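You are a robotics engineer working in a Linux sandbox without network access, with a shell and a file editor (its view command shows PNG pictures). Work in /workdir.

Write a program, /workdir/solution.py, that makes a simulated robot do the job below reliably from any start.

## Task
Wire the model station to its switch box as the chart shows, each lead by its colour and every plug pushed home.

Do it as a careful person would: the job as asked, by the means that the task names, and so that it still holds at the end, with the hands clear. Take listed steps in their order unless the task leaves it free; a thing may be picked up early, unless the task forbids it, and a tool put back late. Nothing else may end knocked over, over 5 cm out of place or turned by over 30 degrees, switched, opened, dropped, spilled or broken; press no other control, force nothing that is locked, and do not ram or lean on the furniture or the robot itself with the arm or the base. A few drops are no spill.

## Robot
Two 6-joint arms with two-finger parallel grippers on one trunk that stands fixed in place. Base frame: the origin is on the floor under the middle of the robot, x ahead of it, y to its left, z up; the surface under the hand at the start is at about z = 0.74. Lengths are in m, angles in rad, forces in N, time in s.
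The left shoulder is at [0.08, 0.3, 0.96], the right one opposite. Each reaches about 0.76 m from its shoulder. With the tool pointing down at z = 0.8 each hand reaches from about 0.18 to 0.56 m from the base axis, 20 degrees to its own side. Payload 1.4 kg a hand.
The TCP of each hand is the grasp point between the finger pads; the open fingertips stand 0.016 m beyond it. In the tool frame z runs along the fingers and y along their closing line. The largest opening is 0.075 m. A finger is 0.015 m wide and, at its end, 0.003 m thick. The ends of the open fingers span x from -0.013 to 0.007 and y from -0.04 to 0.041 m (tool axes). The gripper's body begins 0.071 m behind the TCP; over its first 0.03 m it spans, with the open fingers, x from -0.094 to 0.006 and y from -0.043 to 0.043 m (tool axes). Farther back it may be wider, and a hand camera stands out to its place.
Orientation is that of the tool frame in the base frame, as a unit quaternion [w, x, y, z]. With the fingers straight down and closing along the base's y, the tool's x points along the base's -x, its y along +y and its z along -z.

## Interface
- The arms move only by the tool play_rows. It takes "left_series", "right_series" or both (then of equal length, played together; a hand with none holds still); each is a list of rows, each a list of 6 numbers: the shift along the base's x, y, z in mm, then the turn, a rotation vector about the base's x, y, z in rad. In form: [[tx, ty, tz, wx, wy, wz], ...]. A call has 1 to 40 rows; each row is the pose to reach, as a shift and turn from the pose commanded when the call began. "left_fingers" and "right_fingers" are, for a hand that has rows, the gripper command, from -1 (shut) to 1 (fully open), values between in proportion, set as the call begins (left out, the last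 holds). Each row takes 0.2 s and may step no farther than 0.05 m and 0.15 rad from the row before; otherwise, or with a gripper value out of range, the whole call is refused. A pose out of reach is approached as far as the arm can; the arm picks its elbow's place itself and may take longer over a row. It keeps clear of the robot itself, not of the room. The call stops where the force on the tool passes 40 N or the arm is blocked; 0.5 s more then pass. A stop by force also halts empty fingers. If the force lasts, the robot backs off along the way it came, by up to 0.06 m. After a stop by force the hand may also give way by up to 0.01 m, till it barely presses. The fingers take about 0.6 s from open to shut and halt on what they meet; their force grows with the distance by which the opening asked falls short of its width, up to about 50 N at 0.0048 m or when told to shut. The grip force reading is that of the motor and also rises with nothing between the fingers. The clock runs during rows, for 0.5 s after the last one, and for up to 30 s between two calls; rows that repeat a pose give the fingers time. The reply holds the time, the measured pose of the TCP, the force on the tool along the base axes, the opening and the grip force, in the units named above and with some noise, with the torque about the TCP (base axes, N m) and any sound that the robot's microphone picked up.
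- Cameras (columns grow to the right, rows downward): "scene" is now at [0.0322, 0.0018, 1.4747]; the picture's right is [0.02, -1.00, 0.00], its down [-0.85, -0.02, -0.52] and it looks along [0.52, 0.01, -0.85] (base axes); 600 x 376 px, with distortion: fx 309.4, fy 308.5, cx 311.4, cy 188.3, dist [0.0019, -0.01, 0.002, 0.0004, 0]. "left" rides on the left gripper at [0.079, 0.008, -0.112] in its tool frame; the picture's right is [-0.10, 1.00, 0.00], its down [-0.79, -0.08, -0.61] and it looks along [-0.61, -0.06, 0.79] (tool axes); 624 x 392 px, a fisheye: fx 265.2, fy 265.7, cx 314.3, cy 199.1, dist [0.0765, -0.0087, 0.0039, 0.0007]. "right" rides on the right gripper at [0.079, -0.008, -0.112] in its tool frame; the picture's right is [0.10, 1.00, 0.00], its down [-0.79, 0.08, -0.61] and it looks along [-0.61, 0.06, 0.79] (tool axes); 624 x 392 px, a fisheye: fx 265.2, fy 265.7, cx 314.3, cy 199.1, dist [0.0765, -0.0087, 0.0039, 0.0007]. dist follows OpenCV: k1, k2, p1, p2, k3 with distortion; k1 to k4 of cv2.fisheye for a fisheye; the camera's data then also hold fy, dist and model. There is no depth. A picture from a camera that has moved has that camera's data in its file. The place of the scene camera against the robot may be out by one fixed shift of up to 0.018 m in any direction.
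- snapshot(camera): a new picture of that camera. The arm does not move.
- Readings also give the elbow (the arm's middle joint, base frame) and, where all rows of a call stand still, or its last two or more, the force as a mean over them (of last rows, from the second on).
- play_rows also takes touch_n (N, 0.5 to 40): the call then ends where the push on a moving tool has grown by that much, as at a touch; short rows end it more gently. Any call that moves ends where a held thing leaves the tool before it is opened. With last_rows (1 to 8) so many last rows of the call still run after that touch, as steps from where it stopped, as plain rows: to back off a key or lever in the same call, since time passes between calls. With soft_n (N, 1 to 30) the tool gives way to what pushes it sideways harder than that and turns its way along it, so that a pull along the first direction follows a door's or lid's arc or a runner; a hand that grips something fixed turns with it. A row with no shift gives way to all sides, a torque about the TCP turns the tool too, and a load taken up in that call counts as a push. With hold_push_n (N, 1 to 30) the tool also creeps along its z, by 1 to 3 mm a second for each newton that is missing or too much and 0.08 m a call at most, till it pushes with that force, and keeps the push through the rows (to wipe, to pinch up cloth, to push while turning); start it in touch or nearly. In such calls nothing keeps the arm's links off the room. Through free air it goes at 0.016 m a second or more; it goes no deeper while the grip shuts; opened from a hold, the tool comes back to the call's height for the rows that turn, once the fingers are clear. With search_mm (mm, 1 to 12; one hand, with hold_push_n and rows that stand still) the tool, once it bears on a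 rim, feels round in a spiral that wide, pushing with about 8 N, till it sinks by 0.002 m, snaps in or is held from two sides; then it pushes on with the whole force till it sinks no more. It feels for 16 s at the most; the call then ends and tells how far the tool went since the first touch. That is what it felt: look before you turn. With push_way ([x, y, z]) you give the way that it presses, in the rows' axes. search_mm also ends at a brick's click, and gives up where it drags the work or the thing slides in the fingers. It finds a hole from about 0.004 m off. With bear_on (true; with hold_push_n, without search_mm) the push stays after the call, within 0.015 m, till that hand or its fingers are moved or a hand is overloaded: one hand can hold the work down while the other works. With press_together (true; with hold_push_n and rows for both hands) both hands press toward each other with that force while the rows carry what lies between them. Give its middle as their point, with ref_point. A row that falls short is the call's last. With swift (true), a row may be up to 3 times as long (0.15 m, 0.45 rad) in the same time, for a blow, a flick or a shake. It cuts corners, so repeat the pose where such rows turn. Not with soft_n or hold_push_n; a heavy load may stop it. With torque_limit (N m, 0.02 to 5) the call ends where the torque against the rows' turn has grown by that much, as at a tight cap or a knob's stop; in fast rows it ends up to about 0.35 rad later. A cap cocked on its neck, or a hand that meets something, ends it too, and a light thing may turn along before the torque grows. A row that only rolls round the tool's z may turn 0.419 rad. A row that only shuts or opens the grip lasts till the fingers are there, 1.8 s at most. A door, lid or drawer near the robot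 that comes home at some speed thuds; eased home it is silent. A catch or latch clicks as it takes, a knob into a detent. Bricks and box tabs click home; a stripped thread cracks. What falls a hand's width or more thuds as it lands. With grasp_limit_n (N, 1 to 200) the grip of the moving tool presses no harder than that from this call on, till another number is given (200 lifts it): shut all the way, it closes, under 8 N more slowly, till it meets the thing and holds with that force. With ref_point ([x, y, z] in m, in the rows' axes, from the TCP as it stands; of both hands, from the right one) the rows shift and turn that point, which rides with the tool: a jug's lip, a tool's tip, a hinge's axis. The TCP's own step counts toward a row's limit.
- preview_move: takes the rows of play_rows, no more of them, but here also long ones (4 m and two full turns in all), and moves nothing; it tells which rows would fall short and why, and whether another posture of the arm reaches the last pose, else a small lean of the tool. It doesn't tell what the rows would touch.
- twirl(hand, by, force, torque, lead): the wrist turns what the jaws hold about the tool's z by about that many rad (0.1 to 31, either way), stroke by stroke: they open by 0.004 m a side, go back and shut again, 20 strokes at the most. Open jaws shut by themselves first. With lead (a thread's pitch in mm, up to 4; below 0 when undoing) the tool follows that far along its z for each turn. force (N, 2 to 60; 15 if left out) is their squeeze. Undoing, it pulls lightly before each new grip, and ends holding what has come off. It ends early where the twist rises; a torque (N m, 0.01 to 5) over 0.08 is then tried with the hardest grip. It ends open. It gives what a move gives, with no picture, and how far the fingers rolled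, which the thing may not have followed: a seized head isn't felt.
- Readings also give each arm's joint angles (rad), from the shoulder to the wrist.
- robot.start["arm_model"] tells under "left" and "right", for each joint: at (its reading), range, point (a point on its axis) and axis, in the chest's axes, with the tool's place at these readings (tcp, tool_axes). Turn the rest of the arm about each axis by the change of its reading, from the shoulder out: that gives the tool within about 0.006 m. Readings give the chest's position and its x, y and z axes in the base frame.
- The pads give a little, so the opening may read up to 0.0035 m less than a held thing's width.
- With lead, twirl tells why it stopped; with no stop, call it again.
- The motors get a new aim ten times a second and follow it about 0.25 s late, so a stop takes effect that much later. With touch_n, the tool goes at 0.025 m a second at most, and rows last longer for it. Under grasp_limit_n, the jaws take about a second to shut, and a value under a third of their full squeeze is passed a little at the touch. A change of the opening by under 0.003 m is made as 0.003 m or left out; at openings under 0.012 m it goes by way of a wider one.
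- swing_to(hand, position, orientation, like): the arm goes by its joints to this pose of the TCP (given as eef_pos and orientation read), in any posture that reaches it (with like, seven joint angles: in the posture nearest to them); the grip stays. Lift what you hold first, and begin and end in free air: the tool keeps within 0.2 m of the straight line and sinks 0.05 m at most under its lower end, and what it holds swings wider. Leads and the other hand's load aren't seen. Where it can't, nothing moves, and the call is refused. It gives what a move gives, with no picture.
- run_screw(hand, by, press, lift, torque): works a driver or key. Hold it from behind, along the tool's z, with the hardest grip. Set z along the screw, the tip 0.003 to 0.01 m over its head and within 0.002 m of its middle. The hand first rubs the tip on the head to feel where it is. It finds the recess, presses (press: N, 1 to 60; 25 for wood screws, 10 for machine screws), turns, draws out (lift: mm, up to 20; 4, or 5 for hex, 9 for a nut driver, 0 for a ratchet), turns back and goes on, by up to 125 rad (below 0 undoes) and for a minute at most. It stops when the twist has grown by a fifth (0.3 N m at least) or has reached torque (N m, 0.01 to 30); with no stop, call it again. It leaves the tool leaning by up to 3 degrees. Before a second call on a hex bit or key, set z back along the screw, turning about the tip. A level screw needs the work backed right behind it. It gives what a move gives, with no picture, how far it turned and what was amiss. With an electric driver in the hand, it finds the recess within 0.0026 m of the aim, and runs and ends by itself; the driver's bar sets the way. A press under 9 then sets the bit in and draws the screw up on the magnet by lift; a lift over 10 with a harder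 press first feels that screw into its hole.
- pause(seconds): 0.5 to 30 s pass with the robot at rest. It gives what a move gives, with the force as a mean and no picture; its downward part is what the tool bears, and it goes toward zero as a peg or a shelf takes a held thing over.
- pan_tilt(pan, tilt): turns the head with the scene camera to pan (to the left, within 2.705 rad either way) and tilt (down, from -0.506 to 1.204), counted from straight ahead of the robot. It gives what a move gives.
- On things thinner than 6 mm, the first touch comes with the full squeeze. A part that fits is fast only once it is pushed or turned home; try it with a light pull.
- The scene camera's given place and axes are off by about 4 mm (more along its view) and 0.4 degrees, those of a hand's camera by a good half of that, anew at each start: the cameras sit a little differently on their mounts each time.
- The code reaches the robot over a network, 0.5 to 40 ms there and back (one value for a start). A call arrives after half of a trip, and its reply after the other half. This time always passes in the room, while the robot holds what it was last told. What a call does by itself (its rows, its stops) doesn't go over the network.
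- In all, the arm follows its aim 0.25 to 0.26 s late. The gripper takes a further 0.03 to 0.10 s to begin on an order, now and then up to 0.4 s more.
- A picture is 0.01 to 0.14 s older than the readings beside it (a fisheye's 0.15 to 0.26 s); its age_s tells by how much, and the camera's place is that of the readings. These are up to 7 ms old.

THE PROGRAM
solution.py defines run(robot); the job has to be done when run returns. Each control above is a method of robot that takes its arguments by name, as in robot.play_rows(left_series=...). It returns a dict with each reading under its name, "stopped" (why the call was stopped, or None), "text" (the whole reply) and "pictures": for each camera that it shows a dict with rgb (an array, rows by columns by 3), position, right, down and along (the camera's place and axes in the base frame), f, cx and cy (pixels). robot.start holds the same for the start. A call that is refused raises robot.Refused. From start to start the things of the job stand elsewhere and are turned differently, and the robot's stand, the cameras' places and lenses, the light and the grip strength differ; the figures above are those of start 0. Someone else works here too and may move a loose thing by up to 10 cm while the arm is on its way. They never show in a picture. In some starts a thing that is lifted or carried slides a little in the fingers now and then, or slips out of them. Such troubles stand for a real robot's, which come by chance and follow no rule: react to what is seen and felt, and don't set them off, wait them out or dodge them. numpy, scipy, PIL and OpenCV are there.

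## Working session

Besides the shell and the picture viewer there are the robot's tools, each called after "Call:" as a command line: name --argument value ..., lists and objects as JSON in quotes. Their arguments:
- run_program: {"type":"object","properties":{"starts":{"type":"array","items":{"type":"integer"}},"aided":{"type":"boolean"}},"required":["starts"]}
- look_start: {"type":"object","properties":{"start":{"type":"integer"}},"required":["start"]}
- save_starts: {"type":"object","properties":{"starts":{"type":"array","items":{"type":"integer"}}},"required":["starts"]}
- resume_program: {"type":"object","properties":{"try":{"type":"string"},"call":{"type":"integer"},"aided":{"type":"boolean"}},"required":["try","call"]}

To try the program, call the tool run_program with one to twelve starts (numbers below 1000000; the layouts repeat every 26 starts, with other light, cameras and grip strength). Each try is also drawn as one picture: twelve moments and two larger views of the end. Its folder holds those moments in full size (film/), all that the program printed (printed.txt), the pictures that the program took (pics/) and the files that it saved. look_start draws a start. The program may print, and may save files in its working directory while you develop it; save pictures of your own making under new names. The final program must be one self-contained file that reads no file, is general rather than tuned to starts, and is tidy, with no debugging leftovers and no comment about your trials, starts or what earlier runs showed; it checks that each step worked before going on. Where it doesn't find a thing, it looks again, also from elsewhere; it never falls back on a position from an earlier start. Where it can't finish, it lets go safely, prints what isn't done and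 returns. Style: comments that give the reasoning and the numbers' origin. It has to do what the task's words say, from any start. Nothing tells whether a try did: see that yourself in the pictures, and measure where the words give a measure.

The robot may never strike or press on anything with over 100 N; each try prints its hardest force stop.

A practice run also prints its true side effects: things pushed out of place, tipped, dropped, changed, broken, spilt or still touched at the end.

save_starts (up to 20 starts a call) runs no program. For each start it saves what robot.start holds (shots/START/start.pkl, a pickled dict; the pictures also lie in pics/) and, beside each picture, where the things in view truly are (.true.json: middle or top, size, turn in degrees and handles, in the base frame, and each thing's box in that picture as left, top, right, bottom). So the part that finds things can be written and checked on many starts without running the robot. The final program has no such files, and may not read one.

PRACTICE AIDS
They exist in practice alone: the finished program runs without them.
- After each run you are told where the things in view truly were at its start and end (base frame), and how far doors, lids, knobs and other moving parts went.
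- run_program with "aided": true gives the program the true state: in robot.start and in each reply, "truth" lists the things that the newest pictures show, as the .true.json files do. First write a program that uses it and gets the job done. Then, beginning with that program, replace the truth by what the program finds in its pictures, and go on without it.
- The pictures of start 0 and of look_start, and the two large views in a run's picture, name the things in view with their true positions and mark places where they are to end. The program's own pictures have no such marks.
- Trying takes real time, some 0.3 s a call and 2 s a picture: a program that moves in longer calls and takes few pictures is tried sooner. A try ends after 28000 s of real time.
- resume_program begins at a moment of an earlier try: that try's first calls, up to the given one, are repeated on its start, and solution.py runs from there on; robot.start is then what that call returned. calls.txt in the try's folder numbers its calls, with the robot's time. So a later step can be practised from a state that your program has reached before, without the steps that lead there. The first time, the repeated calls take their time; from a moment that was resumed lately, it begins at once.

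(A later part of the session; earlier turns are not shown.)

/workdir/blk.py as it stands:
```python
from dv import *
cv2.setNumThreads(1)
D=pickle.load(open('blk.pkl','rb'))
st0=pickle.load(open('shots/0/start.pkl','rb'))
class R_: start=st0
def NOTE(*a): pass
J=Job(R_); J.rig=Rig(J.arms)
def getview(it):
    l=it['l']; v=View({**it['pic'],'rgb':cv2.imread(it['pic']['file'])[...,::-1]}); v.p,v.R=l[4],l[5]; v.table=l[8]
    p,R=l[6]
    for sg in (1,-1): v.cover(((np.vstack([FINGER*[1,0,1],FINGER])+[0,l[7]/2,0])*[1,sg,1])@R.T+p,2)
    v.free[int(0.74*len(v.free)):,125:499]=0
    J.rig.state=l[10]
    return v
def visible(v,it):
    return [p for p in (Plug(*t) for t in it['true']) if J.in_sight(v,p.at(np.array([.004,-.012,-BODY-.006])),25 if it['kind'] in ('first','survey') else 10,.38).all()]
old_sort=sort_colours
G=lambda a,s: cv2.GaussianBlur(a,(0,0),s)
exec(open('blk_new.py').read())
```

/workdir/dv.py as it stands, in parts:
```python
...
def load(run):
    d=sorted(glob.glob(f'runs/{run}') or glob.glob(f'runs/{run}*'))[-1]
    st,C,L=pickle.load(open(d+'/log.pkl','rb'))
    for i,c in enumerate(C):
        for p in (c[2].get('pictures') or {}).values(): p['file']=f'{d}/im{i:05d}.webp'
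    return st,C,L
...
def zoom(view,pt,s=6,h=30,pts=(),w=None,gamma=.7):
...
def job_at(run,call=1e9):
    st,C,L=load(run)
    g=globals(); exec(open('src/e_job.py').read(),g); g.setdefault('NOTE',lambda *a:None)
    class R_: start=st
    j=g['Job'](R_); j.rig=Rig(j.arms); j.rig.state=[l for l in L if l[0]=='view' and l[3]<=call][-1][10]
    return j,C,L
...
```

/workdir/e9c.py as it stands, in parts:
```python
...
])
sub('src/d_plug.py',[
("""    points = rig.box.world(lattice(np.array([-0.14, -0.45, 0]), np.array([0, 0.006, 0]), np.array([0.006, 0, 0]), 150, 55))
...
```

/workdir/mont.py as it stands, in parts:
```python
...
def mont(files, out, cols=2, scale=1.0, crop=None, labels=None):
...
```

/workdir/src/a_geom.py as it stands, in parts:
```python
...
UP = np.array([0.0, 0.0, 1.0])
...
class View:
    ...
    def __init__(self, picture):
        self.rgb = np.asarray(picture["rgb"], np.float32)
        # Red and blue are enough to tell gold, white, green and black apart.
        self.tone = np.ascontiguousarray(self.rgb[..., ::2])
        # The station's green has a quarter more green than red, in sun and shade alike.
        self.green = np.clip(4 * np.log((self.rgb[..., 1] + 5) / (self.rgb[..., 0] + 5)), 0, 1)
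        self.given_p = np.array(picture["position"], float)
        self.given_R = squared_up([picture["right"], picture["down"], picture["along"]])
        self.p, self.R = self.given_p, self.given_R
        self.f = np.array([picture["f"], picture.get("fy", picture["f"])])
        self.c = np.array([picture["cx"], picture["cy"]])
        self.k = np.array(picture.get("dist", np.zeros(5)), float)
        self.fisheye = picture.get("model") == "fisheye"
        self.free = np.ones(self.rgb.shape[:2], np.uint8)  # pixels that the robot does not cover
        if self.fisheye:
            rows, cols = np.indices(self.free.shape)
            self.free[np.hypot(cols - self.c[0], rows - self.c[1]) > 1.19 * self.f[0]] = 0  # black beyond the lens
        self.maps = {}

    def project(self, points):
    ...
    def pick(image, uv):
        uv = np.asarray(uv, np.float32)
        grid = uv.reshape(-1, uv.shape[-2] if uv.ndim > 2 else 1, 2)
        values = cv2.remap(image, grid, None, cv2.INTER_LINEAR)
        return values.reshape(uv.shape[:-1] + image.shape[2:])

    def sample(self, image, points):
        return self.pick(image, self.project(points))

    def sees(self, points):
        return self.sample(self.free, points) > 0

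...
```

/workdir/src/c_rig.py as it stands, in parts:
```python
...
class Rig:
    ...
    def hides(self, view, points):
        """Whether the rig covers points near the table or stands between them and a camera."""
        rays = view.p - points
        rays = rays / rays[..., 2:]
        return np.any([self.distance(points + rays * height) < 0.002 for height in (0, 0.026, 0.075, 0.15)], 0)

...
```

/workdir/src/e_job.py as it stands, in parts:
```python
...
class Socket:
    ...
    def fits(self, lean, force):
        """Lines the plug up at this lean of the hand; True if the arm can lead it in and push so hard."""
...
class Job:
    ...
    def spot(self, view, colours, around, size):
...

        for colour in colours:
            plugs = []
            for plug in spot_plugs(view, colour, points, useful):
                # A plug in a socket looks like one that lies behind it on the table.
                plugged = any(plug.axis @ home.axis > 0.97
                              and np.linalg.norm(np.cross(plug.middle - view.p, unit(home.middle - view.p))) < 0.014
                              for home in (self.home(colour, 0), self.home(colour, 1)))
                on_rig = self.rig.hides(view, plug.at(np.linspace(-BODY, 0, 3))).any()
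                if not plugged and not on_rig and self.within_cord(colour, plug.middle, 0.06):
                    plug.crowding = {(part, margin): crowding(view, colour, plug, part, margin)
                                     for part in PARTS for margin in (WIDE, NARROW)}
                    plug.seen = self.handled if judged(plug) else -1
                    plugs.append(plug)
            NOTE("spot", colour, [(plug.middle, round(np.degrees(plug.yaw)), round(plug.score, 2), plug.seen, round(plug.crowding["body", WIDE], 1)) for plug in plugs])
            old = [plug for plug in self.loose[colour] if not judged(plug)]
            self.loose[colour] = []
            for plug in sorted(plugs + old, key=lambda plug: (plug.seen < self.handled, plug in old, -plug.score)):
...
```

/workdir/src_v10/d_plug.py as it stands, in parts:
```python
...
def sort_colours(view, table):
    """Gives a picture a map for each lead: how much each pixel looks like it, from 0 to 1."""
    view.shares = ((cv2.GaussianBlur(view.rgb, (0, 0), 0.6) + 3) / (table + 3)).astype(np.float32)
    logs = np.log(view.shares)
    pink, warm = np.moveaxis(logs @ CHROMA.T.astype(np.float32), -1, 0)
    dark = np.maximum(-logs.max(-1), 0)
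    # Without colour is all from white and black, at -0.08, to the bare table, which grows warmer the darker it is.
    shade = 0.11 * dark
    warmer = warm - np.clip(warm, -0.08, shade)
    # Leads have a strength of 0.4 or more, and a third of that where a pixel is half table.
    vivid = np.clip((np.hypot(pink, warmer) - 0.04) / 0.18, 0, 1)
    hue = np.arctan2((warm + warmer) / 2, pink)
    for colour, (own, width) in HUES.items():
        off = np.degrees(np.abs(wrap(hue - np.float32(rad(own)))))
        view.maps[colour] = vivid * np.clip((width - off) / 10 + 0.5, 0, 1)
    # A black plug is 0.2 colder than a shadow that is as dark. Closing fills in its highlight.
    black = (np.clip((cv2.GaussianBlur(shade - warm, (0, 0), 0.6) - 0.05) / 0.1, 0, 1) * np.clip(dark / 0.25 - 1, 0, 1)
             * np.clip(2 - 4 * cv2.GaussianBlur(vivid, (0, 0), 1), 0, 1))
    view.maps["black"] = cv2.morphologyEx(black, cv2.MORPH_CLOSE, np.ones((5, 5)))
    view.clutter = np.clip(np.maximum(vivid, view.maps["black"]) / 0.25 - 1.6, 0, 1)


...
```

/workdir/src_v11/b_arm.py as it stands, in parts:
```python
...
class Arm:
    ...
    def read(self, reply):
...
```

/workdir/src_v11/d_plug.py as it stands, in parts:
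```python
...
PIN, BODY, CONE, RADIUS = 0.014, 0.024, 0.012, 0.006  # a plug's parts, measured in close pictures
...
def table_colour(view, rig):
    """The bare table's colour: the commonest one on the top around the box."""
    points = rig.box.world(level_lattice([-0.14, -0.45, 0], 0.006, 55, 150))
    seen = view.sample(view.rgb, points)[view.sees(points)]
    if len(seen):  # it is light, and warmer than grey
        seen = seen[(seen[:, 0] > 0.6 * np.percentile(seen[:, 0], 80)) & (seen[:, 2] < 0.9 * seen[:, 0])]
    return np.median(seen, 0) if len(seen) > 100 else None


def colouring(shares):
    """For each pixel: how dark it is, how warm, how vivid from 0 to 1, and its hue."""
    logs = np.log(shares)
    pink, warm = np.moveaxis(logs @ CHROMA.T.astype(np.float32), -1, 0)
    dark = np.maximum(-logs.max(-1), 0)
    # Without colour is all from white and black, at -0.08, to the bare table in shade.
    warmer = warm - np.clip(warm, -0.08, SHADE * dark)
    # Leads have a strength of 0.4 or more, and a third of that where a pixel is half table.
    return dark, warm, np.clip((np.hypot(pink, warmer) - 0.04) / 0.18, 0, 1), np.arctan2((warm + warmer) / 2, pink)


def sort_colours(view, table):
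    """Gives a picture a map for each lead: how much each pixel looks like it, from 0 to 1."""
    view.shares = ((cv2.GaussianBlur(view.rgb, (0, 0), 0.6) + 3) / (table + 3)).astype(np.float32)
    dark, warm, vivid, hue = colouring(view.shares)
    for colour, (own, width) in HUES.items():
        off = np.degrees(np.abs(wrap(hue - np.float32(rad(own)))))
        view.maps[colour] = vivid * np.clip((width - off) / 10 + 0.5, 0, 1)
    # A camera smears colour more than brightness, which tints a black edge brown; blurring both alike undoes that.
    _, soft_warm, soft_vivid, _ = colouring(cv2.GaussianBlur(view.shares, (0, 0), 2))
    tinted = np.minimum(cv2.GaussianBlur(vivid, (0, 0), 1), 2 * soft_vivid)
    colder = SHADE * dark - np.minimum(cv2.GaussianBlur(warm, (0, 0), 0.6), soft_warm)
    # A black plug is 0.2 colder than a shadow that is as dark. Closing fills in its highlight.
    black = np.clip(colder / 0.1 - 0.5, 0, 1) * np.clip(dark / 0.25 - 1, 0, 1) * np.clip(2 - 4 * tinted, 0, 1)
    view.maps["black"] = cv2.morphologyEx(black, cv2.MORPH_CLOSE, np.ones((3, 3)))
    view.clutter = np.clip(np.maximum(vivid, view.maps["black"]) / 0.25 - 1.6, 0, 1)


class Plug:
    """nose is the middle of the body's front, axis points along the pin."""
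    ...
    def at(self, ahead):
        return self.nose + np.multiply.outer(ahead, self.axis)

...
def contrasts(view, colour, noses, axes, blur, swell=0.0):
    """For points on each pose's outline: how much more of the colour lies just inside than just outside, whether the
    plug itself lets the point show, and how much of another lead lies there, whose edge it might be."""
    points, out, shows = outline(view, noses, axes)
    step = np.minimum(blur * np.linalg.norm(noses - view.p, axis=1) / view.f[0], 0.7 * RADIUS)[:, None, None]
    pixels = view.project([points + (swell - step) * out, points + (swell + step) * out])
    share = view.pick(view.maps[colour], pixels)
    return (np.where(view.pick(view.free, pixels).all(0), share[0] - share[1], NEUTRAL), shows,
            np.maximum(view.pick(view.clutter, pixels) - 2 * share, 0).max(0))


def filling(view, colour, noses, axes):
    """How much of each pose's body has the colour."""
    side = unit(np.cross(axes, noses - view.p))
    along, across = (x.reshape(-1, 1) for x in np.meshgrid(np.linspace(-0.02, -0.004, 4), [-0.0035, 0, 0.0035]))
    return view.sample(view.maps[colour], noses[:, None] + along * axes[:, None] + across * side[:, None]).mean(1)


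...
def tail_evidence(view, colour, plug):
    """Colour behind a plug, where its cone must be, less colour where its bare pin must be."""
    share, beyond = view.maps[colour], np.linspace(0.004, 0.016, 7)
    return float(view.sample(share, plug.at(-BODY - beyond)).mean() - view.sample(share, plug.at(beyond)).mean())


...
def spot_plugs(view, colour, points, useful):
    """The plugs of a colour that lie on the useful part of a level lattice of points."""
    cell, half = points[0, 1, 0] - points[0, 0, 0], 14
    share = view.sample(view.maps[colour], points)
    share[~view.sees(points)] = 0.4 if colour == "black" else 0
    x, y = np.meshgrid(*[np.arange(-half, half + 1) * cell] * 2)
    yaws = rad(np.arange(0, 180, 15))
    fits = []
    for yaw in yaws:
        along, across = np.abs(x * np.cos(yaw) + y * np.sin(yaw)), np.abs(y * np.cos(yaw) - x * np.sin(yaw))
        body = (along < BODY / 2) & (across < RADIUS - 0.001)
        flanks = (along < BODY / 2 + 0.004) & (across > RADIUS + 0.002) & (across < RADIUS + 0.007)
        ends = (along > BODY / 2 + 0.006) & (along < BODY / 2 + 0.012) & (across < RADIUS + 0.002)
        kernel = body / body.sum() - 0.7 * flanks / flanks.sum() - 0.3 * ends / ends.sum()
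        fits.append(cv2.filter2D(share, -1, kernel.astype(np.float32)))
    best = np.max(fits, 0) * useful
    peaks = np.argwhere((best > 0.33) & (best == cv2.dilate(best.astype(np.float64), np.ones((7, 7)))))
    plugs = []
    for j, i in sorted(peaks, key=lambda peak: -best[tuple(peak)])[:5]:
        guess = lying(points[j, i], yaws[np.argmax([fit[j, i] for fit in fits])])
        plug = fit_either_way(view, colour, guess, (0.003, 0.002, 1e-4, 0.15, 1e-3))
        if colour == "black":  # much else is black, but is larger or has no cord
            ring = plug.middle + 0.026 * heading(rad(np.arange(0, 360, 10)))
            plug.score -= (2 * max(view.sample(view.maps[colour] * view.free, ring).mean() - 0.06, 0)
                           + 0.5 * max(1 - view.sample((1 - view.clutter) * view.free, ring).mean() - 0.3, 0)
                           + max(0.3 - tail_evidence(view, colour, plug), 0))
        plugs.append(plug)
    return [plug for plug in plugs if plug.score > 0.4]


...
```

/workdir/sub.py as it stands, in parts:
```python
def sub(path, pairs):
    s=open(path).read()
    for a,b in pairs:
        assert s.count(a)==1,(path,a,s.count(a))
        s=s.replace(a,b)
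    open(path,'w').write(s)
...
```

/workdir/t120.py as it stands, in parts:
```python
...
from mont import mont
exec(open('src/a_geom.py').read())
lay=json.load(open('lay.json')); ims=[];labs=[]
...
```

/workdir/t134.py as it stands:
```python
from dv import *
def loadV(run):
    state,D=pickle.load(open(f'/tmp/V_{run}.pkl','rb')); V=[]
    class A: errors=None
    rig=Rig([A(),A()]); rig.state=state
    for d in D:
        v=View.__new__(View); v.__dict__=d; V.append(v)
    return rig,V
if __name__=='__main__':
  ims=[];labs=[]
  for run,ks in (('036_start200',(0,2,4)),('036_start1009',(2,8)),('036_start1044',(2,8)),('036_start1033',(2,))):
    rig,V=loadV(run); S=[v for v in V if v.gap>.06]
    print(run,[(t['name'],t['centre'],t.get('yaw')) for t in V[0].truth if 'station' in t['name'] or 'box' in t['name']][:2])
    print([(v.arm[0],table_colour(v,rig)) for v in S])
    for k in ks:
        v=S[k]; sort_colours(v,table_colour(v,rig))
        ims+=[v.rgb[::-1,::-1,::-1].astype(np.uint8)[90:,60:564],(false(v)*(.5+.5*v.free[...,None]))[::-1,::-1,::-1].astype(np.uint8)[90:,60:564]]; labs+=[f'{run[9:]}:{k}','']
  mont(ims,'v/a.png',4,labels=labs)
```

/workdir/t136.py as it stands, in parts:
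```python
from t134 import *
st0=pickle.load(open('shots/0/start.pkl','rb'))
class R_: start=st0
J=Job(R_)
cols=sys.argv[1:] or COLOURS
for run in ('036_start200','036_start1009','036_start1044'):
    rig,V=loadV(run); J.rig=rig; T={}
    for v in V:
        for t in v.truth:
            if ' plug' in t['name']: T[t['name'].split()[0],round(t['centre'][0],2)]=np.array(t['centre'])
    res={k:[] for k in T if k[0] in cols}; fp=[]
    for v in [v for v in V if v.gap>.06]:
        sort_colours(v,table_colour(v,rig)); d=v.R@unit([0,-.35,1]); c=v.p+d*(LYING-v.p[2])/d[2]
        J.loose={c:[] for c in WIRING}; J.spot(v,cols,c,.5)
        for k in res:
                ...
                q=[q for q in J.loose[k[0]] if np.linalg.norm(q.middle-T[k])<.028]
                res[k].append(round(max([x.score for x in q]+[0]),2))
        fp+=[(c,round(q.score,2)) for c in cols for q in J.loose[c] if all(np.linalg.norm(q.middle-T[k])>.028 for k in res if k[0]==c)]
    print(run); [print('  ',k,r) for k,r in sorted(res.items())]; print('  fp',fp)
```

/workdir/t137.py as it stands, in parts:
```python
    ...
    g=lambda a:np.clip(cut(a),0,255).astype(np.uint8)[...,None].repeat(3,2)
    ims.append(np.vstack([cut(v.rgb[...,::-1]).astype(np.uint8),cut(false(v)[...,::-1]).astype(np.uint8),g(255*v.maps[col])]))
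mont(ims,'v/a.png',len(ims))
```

View /workdir/v/a.png

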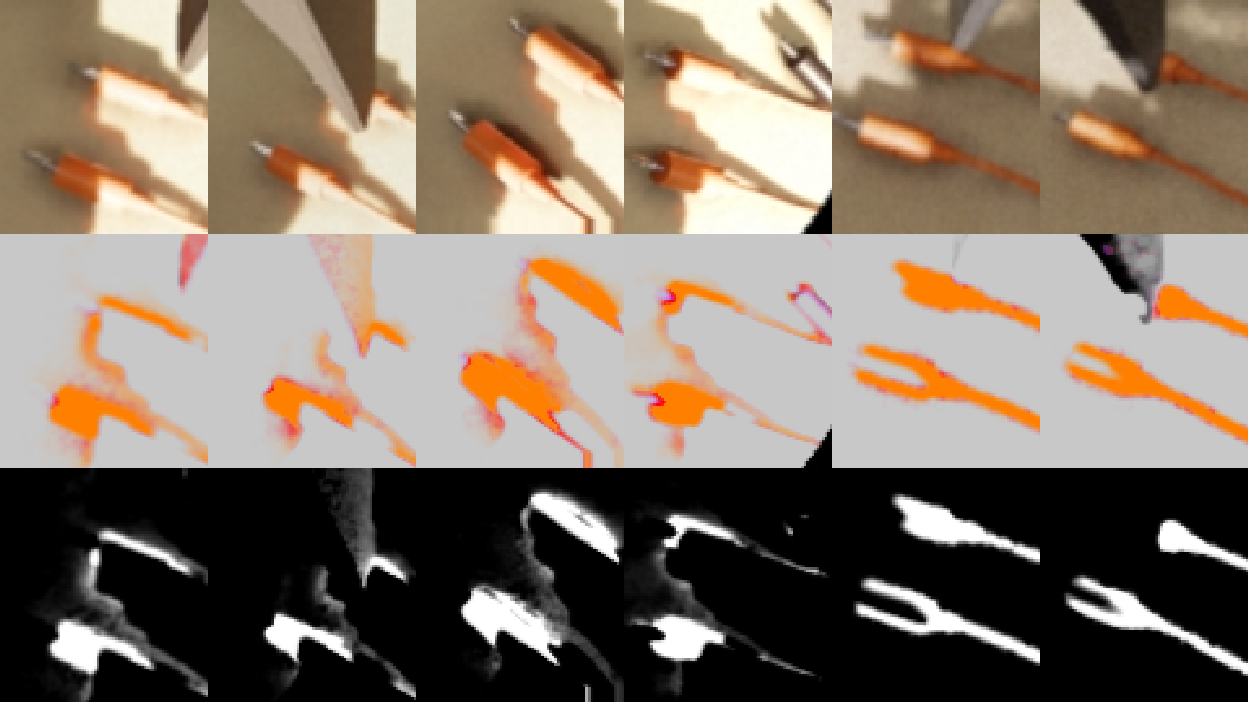

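```bash
cd /workdir && python - <<'E'
from sub import sub
sub('src/a_geom.py',[("        self.maps = {}\n","        self.maps, self.maybe = {}, {}\n")])
sub('src/d_plug.py',[
("""    return np.median(seen, 0) if len(seen) > 100 else None
""","""    if len(seen) > 100:  # a patch of sun has half as much blue again
        return np.median(seen[seen[:, 2] <= 1.45 * np.percentile(seen[:, 2], 25)], 0)
    return None
"""),
("""    view.maps["black"] = cv2.morphologyEx(black, cv2.MORPH_CLOSE, np.ones((3, 3)))
    view.clutter = np.clip(np.maximum(vivid, view.maps["black"]) / 0.25 - 1.6, 0, 1)
""","""    # In direct sun it is brown instead: darker or pinker than its own shadow, which has the plain table's colour.
    glare = np.clip((view.shares / np.float32([1.1, 1.1, 1.3])).min(-1) * 6 - 6, 0, 1)
    sunny = np.clip(8 * cv2.blur(glare, (41, 41)) - 0.5, 0, 1)
    brown = np.clip((dark + 4 * pink) / 0.2 - 1.3, 0, 1) * np.clip(3 - 5 * soft_vivid, 0, 1)
    view.maps["black"] = cv2.morphologyEx(np.maximum(black, sunny * brown), cv2.MORPH_CLOSE, np.ones((3, 3)))
    view.clutter = np.clip(np.maximum(vivid, view.maps["black"]) / 0.25 - 1.6, 0, 1)
    # The side of a plug that faces the sun is bleached, so glare within a plug's width of a colour may be of it too.
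    sheen = np.maximum(glare, sunny * np.clip(colder / 0.04 - 0.5, 0, 1))
    for colour, share in view.maps.items():
        near = cv2.dilate(cv2.erode(share, np.ones((2, 2))), np.ones((19, 19)))
        view.maybe[colour] = np.maximum(share, 0.7 * near * (sheen if colour == "black" else glare))
"""),
('''"""For each pixel: how dark it is, how warm, how vivid''','''"""For each pixel: how dark it is, how pink, how warm, how vivid'''),
("""    return dark, warm, np.clip((np.hypot(pink, warmer) - 0.04) / 0.18, 0, 1), np.arctan2((warm + warmer) / 2, pink)
""","""    vivid = np.clip((np.hypot(pink, warmer) - 0.04) / 0.18, 0, 1)
    return dark, pink, warm, vivid, np.arctan2((warm + warmer) / 2, pink)
"""),
("    dark, warm, vivid, hue = colouring","    dark, pink, warm, vivid, hue = colouring"),
("    _, soft_warm, soft_vivid, _ =","    _, _, soft_warm, soft_vivid, _ ="),
("""    share = view.pick(view.maps[colour], pixels)
""","""    share = np.array([view.pick(view.maybe[colour], pixels[0]), view.pick(view.maps[colour], pixels[1])])
"""),
("    return view.sample(view.maps[colour], noses[:, None] + along","    return view.sample(view.maybe[colour], noses[:, None] + along"),
("""    share[~view.sees(points)] = 0.4 if colour == "black" else 0
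""","""    bleached = (view.sample(view.maybe[colour], points) - share) * view.sees(points)
    share[~view.sees(points)] = 0.4 if colour == "black" else 0
"""),
("""        fits.append(cv2.filter2D(share, -1, kernel.astype(np.float32)))
""","""        fits.append(cv2.filter2D(share, -1, kernel) + cv2.filter2D(bleached, -1, 0.5 * body / body.sum()))
"""),
])
E
sed -i 's/round(max(\[x.score for x in q\]+\[0\]),2)/round(float(max([x.score for x in q]+[0])),2)/; s/(c,round(q.score,2))/(c[:3],round(float(q.score),2))+((*q.middle[:2].round(3).tolist(),round(np.degrees(q.yaw))) if c=="black" else ())/' t136.py; sed -i 's/v.__dict__=d; V/v.__dict__=d; v.maybe={}; V/' t134.py; python t136.py orange black red; python t137.py black
```

```text
036_start200
   ('orange', 0.29) [0.72, 0.76, 0.73, 0.68]
   ('orange', 0.34) [0.58, 0.58, 0.55]
   ('red', 0.27) [0.87, 0.62, 0.94, 0.88]
   ('red', 0.31) [0.91, 0.78, 0.9, 0.97, 0.91]
  fp [('ora', 0.46), ('bla', 0.76, 0.379, -0.462, 63), ('bla', 0.54, 0.368, -0.285, 86), ('bla', 0.41, 0.344, -0.444, 60), ('bla', 0.94, 0.382, -0.467, 63), ('bla', 0.83, 0.346, -0.451, 62), ('bla', 0.71, 0.434, -0.455, 76), ('ora', 0.41), ('bla', 0.61, 0.395, -0.454, 69), ('bla', 0.55, 0.464, -0.399, 74), ('bla', 0.53, 0.359, -0.438, 73), ('bla', 0.49, 0.513, -0.401, 64), ('bla', 0.62, 0.473, -0.278, -93), ('bla', 0.47, 0.479, -0.493, -88), ('bla', 0.42, 0.446, -0.418, -89), ('bla', 0.55, 0.37, -0.099, -87), ('bla', 0.49, 0.366, -0.273, -86), ('bla', 0.43, 0.368, -0.23, -85), ('bla', 0.54, 0.467, -0.249, -87), ('red', 0.43), ('bla', 0.54, 0.474, -0.11, 97), ('bla', 0.7, 0.435, -0.123, 89)]
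036_start1009
   ('orange', 0.4) [0.6, 0.69, 0.62]
   ('orange', 0.44) [0.75, 0.48]
   ('red', 0.37) [0.89, 0.93]
   ('red', 0.4) [0.57, 0.9, 0.94]
  fp [('bla', 0.77, 0.46, -0.165, 111), ('bla', 0.76, 0.498, -0.152, 105), ('bla', 0.67, 0.513, -0.294, 171), ('bla', 0.82, 0.497, -0.154, 105), ('bla', 0.66, 0.459, -0.164, 113), ('bla', 0.59, 0.528, -0.298, -151), ('bla', 0.6, 0.529, -0.027, -94), ('bla', 0.46, 0.49, -0.157, 105), ('bla', 0.44, 0.514, -0.298, -68)]
036_start1044
   ('orange', 0.31) [0.91, 0.97]
   ('orange', 0.35) [0.92, 0.92, 0.85, 0.86]
   ('red', 0.34) [0.93, 0.96, 0.98, 0.92]
   ('red', 0.38) [0.92, 0.64, 0.92]
  fp [('ora', 0.57), ('bla', 0.58, 0.406, -0.269, -89), ('bla', 0.5, 0.442, -0.249, 105), ('bla', 0.43, 0.403, -0.258, 104), ('bla', 0.48, 0.54, -0.228, 179), ('bla', 0.75, 0.449, -0.255, -81), ('bla', 0.7, 0.412, -0.258, 100), ('bla', 0.77, 0.487, -0.134, -95), ('bla', 0.47, 0.482, -0.095, 89), ('bla', 0.74, 0.445, -0.252, -84), ('bla', 0.55, 0.407, -0.25, 99), ('bla', 0.46, 0.496, 0.135, 101), ('bla', 0.69, 0.798, 0.282, -180), ('bla', 0.43, 0.488, 0.112, 89), ('red', 0.59), ('bla', 0.59, 0.426, 0.241, 55), ('red', 0.52), ('red', 0.4)]
```

View /workdir/v/a.png

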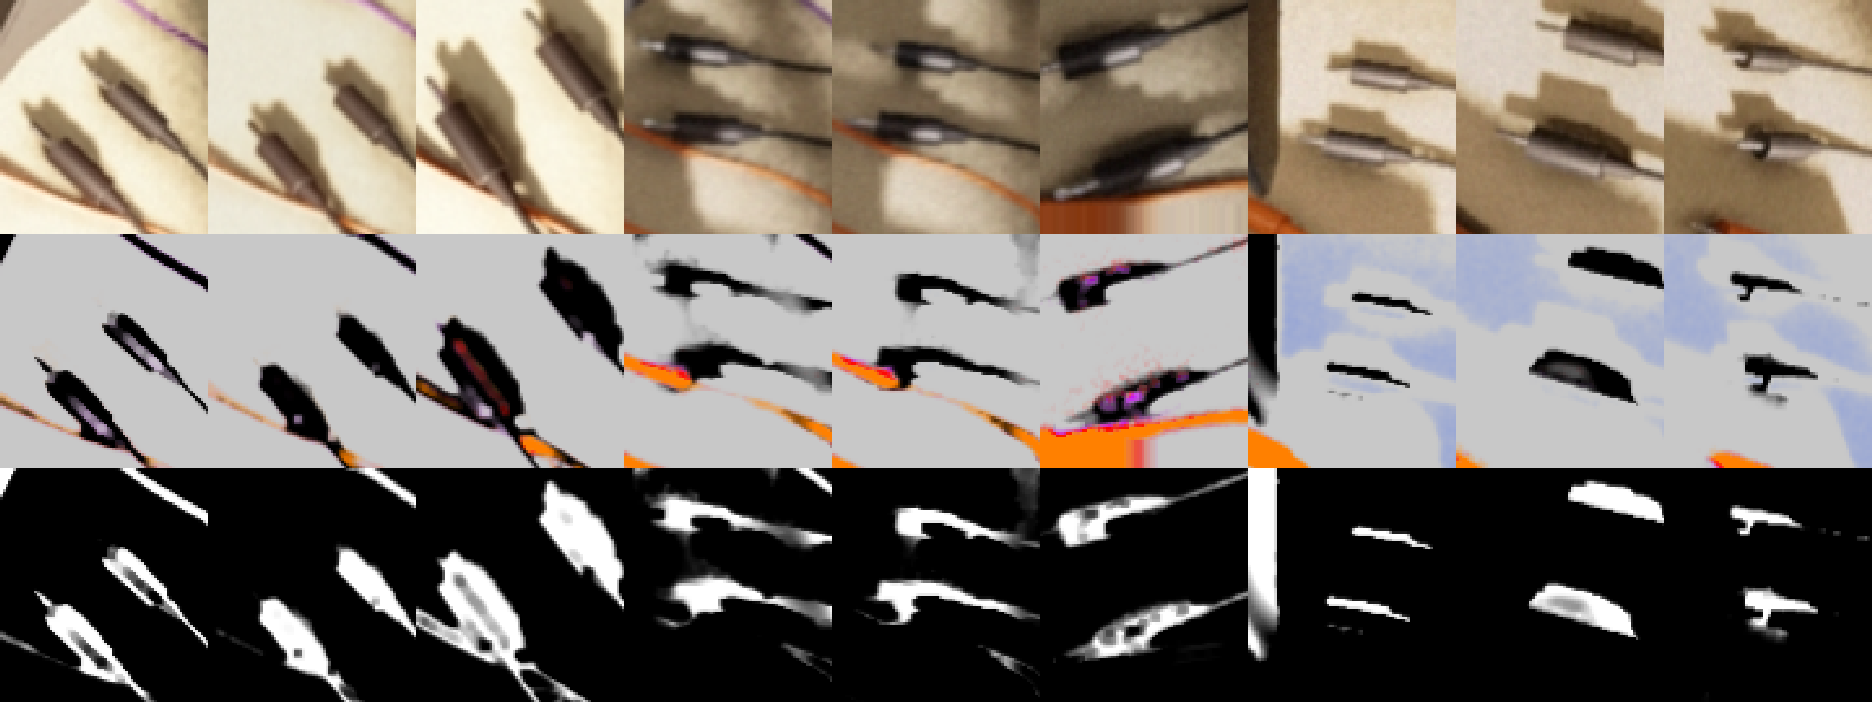

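```bash
cd /workdir && python - <<'E'
from sub import sub
sub('src/d_plug.py',[
("""    brown = np.clip((dark + 4 * pink) / 0.2 - 1.3, 0, 1) * np.clip(3 - 5 * soft_vivid, 0, 1)
""","""    brown = np.clip((dark + 5 * pink) / 0.2 - 1.5, 0, 1) * np.clip(3.5 - 5 * soft_vivid, 0, 1) * (warm > -0.07)
"""),
("""    sheen = np.maximum(glare, sunny * np.clip(colder / 0.04 - 0.5, 0, 1))
""","""    sheen = sunny * np.clip(colder / 0.04 - 0.5, 0, 1) * (1 - 0.7 * glare)
"""),
("""0.7 * near * (sheen if colour == "black" else glare))""","""near * (sheen if colour == "black" else 0.7 * glare))"""),
("""    share, beyond = view.maps[colour], np""","""    share, beyond = view.maps[colour], np"""),
])
E
sed -i 's/g(255\*v.maps\[col\])/g(255*v.maps[col]),g(255*v.maybe[col])/' t137.py; python t136.py black; python t137.py black
```

```text
036_start200
  fp [('bla', 0.8, 0.379, -0.462, 63), ('bla', 0.58, 0.344, -0.444, 60), ('bla', 0.96, 0.382, -0.467, 63), ('bla', 0.83, 0.346, -0.451, 62), ('bla', 0.86, 0.461, -0.399, 84), ('bla', 0.78, 0.501, -0.398, 92), ('bla', 0.67, 0.394, -0.457, 67), ('bla', 0.5, 0.513, -0.401, 65), ('bla', 0.74, 0.476, -0.278, -89), ('bla', 0.54, 0.652, -0.349, -150), ('bla', 0.73, 0.37, -0.099, -85), ('bla', 0.53, 0.369, -0.216, 82), ('bla', 0.52, 0.367, -0.278, -86), ('bla', 0.72, 0.467, -0.255, -83), ('bla', 0.58, 0.424, -0.044, 89), ('bla', 0.71, 0.433, -0.126, 89)]
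036_start1009
  fp [('bla', 0.84, 0.46, -0.164, 110), ('bla', 0.84, 0.497, -0.152, 104), ('bla', 0.79, 0.52, -0.295, -9), ('bla', 0.96, 0.496, -0.154, 104), ('bla', 0.78, 0.458, -0.165, 111), ('bla', 0.51, 0.595, -0.176, -22), ('bla', 0.66, 0.514, -0.257, 66), ('bla', 0.57, 0.515, -0.3, -62), ('bla', 0.56, 0.494, -0.295, -57), ('bla', 0.58, 0.459, 0.313, -102)]
036_start1044
  fp [('bla', 0.42, 0.407, -0.267, -89), ('bla', 0.64, 0.441, -0.249, 104), ('bla', 0.61, 0.402, -0.258, 103), ('bla', 0.4, 0.536, -0.289, 62), ('bla', 0.94, 0.447, -0.248, 110), ('bla', 0.7, 0.412, -0.258, 99), ('bla', 0.79, 0.487, -0.136, -99), ('bla', 0.63, 0.485, -0.139, 67), ('bla', 0.48, 0.482, -0.096, 92), ('bla', 0.84, 0.444, -0.245, 105), ('bla', 0.81, 0.407, -0.26, -86), ('bla', 0.74, 0.799, 0.282, -180), ('bla', 0.49, 0.487, 0.114, 93)]
```

View /workdir/v/a.png

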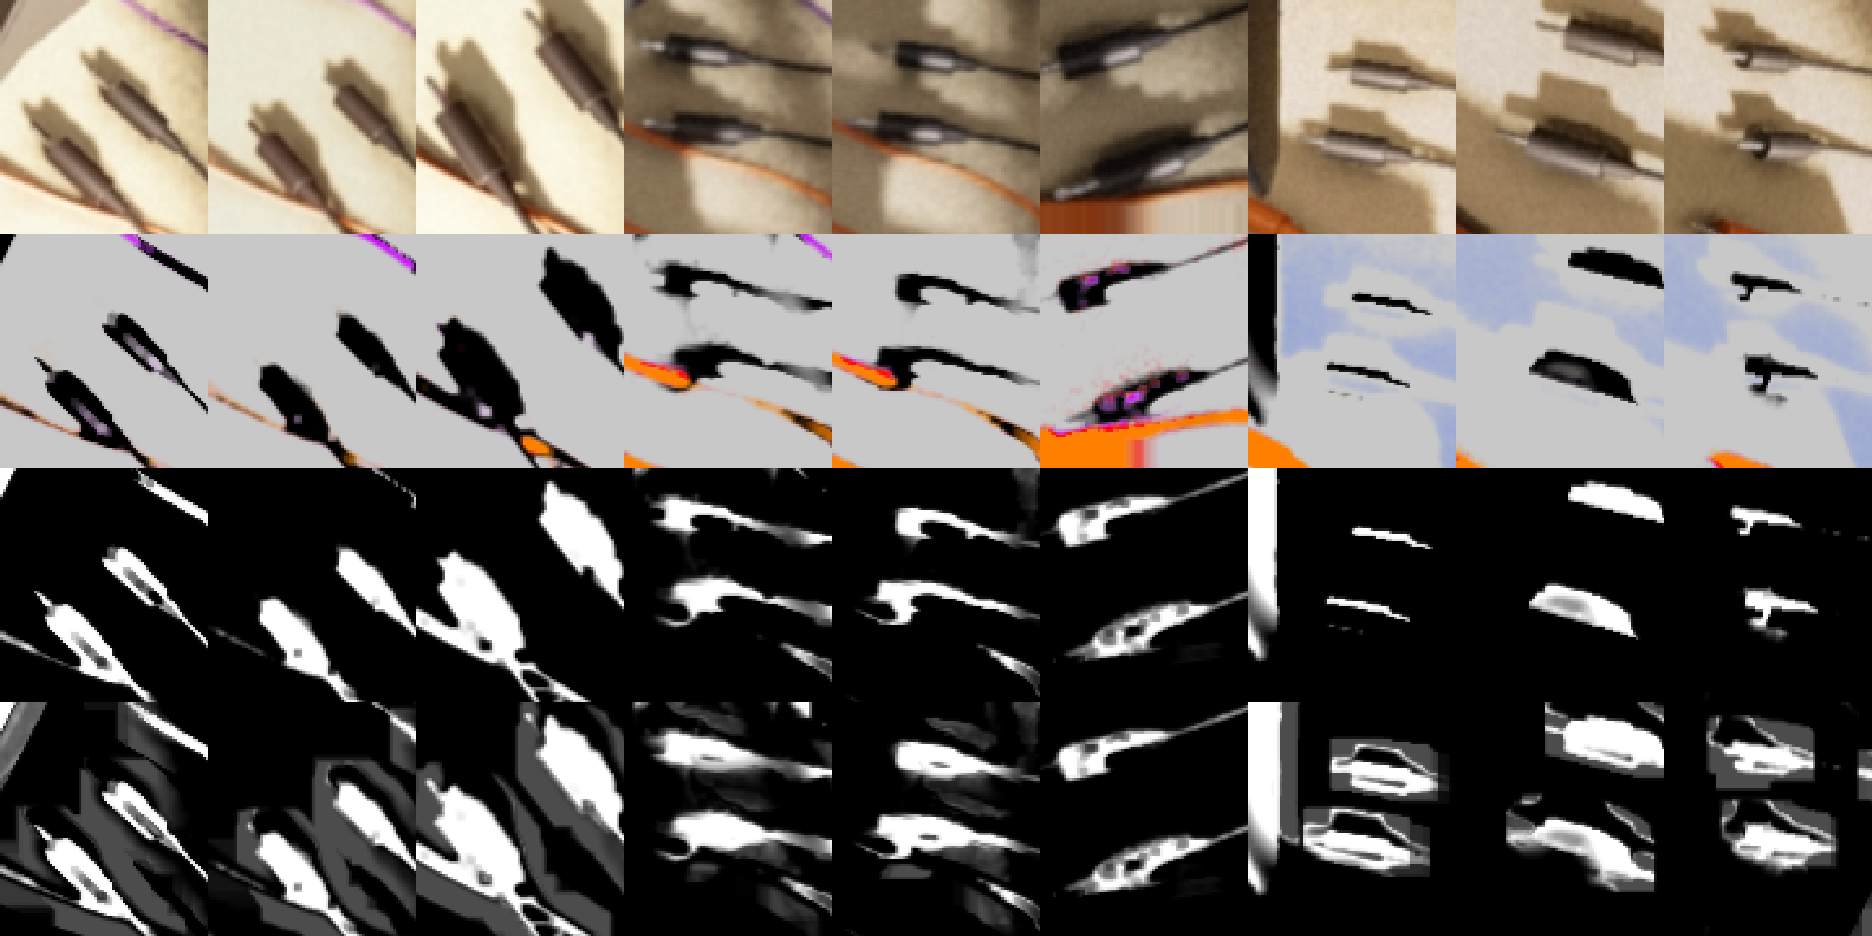

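```bash
cd /workdir && python - <<'E'
from sub import sub
sub('src/d_plug.py',[
("""    brown = np.clip((dark + 5 * pink) / 0.2 - 1.5, 0, 1) * np.clip(3.5 - 5 * soft_vivid, 0, 1) * (warm > -0.07)
""","""    brown = np.clip((pink + 0.05 * dark) / 0.03 - 1.1, 0, 1) * (view.shares.max(-1) < 1.05)
"""),
("""    sunny = np.clip(8 * cv2.blur(glare, (41, 41)) - 0.5, 0, 1)
""","""    sunny = np.clip(8 * cv2.blur(glare, (41, 41)) - 0.5, 0, 1) * np.clip(3.5 - 5 * np.maximum(soft_vivid, vivid * (dark == 0)), 0, 1)
"""),
("(1 - 0.7 * glare)","(1 - 0.8 * glare)"),
])
E
python t136.py black; python t137.py black
```

```text
036_start200
  fp [('bla', 0.91, 0.38, -0.462, 62), ('bla', 0.77, 0.344, -0.444, 61), ('bla', 0.42, 0.47, -0.481, 78), ('bla', 0.95, 0.382, -0.468, 63), ('bla', 0.86, 0.346, -0.451, 65), ('bla', 0.74, 0.393, -0.457, 65), ('bla', 0.54, 0.359, -0.437, 73), ('bla', 0.51, 0.513, -0.401, 65), ('bla', 0.58, 0.649, -0.351, -152)]
036_start1009
  fp [('bla', 0.85, 0.46, -0.165, 110), ('bla', 0.89, 0.497, -0.153, 107), ('bla', 0.6, 0.517, -0.295, -11), ('bla', 0.98, 0.496, -0.154, 106), ('bla', 0.75, 0.458, -0.165, 111), ('bla', 0.47, 0.514, -0.298, -68), ('bla', 0.44, 0.49, -0.157, 105), ('bla', 0.46, 0.601, -0.188, 67), ('bla', 0.45, 0.49, 0.292, 173), ('bla', 0.43, 0.472, 0.331, 67), ('bla', 0.44, 0.601, 0.346, -175)]
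036_start1044
  fp [('bla', 0.48, 0.411, -0.266, -82), ('bla', 0.64, 0.441, -0.249, 102), ('bla', 0.61, 0.402, -0.26, -75), ('bla', 0.86, 0.446, -0.249, 109), ('bla', 0.56, 0.411, -0.26, 99), ('bla', 0.56, 0.487, -0.117, -89), ('bla', 0.73, 0.482, -0.142, -109), ('bla', 0.53, 0.483, -0.096, 96), ('bla', 0.85, 0.404, -0.25, 106), ('bla', 0.71, 0.443, -0.249, 108), ('bla', 0.81, 0.486, 0.115, 93), ('bla', 0.52, 0.486, 0.069, -93)]
```

View /workdir/v/a.png

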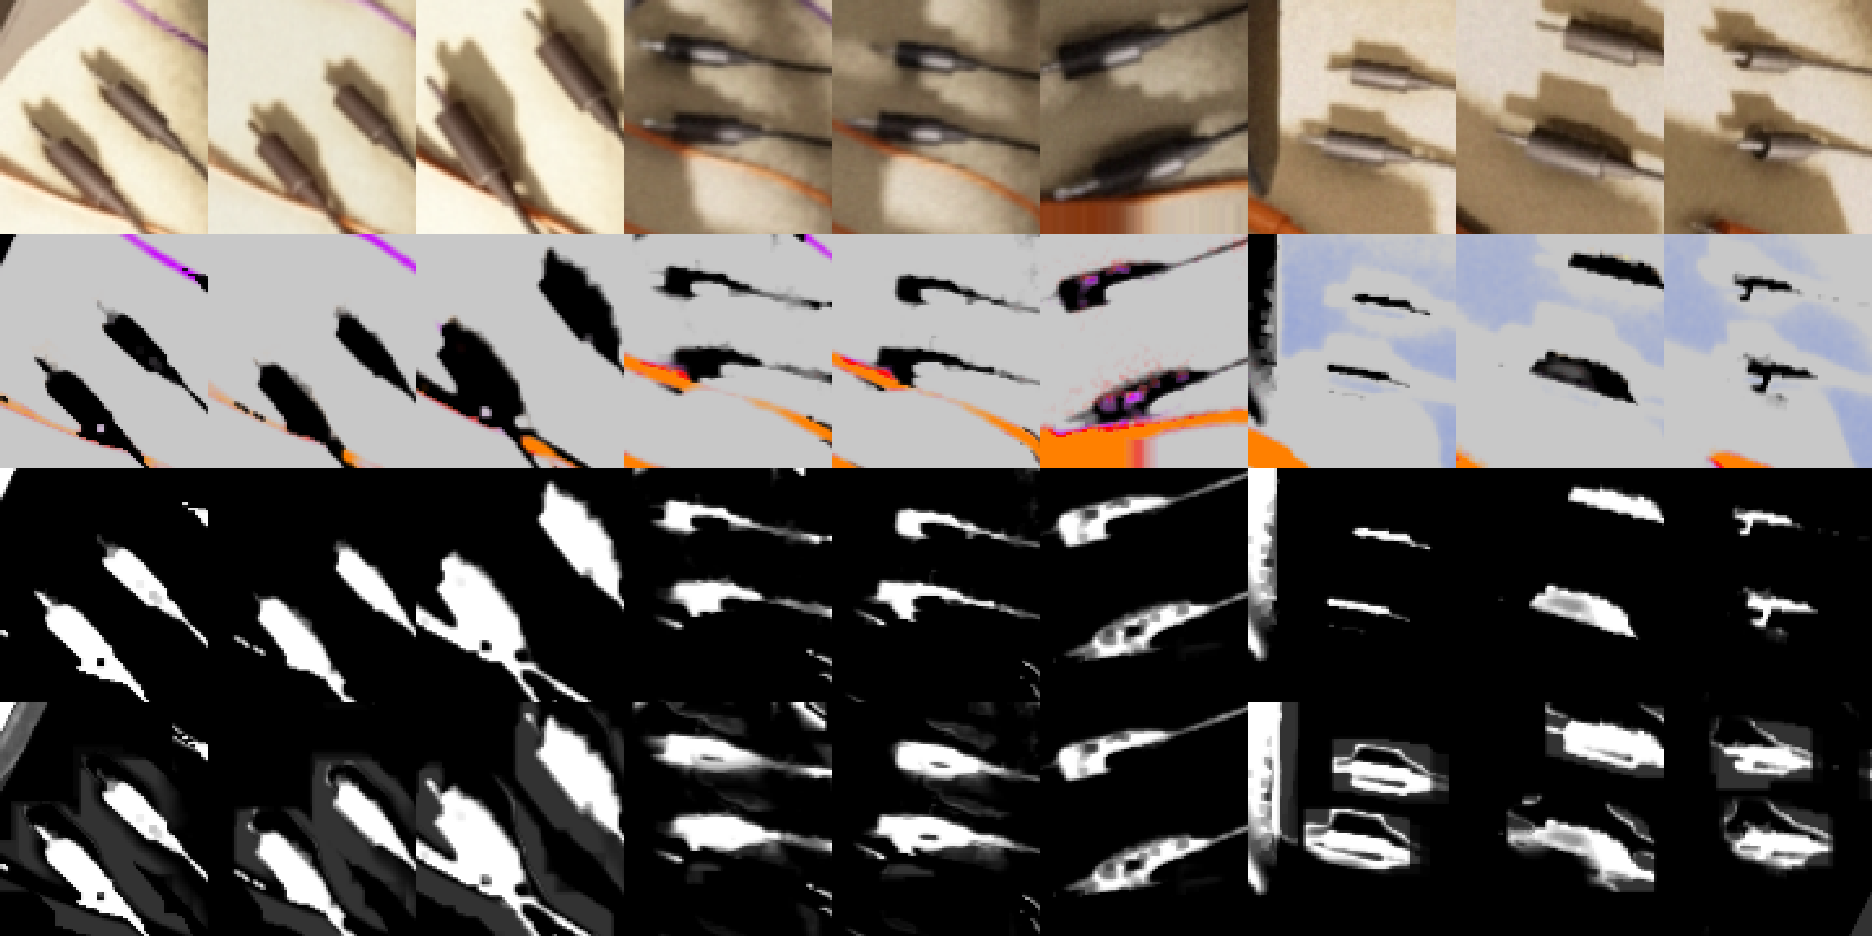

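```bash
cd /workdir && python - <<'E'
from sub import sub
sub('src/e_job.py',[
("""                on_rig = self.rig.hides(view, plug.at(np.linspace(-BODY, 0, 3))).any()
""","""                # The shadow along the box's far edge can pass for a black plug, which must show down to its foot.
                on_rig = self.rig.hides(view, plug.at(np.linspace(-BODY, 0, 3)) - (colour == "black") * RADIUS * UP).any()
""")])
E
python t136.py black | tail -1; cp blk_new.py blk_new_old.py; cat > blk_new.py <<'E'
_g={}
exec(open('src_v11/a_geom.py').read()+open('src_v11/d_plug.py').read(),_g)
def v11(v,t):
    _g['sort_colours'](v,t); v.maybe=dict(v.maps)
def v12(v,t):
    t2=table_colour(v,J.rig); sort_colours(v,t if t2 is None else t2)
E
time python t124.py v11 v12
```

```text
  fp [('bla', 0.48, 0.411, -0.266, -82), ('bla', 0.64, 0.441, -0.249, 102), ('bla', 0.61, 0.402, -0.26, -75), ('bla', 0.86, 0.446, -0.249, 109), ('bla', 0.56, 0.411, -0.26, 99), ('bla', 0.56, 0.487, -0.117, -89), ('bla', 0.73, 0.482, -0.142, -109), ('bla', 0.53, 0.483, -0.096, 96), ('bla', 0.85, 0.404, -0.25, 106), ('bla', 0.71, 0.443, -0.249, 108), ('bla', 0.81, 0.486, 0.115, 93), ('bla', 0.52, 0.486, 0.069, -93)]
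v11
   first 268 [0.   0.6  0.78 0.82 0.89 0.94] 0.97
   survey 148 [0.   0.56 0.7  0.72 0.86 0.92] 0.97
   hover 108 [0.78 0.79 0.81 0.89 0.94 0.98] 1.0
   low 108 [0.52 0.56 0.72 0.8  0.85 0.89] 0.96
   flip 0 []
   fp_first 4 [0.5  0.5  0.48 0.41]
   fp_none 11 [0.53 0.5  0.5  0.5  0.49 0.47 0.45 0.43]
v12
   first 268 [0.   0.6  0.78 0.82 0.89 0.94] 0.97
   survey 148 [0.   0.56 0.7  0.72 0.87 0.91] 0.97
   hover 108 [0.8  0.83 0.86 0.9  0.95 0.98] 1.0
   low 108 [0.45 0.54 0.75 0.79 0.85 0.9 ] 0.97
   flip 0 []
   fp_first 11 [0.76 0.74 0.62 0.54 0.5  0.48 0.46 0.43]
   fp_none 19 [0.75 0.75 0.72 0.65 0.64 0.62 0.53 0.5 ]
real	8m38.966s
user	16m25.223s
sys	0m34.179s
```

```bash
cd /workdir && cat > t138.py <<'E'
from blk import *
from t134 import loadV
R=sorted([r for r in pickle.load(open('v/res_v12.pkl','rb')) if r[1].startswith('fp')],key=lambda r:-r[2])[:7]
ims=[];labs=[]
def add(v,P,lab):
    a=zoom(v,P,2,50); rgb=v.rgb; v.rgb=np.stack([v.maps['black'],v.maybe['black'],v.maybe['black']],-1)*255; b=zoom(v,P,2,50,gamma=1); v.rgb=rgb
    ims.append(np.vstack([a,b])); labs.append(lab)
for r in R:
    it=next(i for i in D if (i['run'],i['call'])==r[3:5]); v=getview(it); v12(v,v.table); add(v,Plug(*r[5:7]).middle,f'{r[3]} {r[2]:.2f}'); print(table_colour(v,J.rig),v.table,it['kind'])
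rig,V=loadV('036_start1044'); S=[v for v in V if v.gap>.06]
for k,P in ((4,[.482,-.142,.746]),(6,[.486,.115,.746])):
    sort_colours(S[k],table_colour(S[k],rig)); add(S[k],np.array(P),'1044')
mont(ims,'v/a.png',9,labels=labs)
E
python t138.py
```

```text
[131.0586 119.0625  96.252 ] [137.0571 125.2207 101.7534] first
[150.8594 133.75   105.25  ] [153.7266 136.2842 109.5679] none
[123.9688 109.8125  81.791 ] [137.3857 124.0625  95.5938] none
[179.7197 156.6104 122.0557] [183.6914 160.7515 125.6924] first
[161.0088 132.1426  95.1611] [174.5732 143.3125 106.2007] none
[150.8594 133.75   105.25  ] [153.7266 136.2842 109.5679] none
[150.8594 133.75   105.25  ] [153.7266 136.2842 109.5679] none
```

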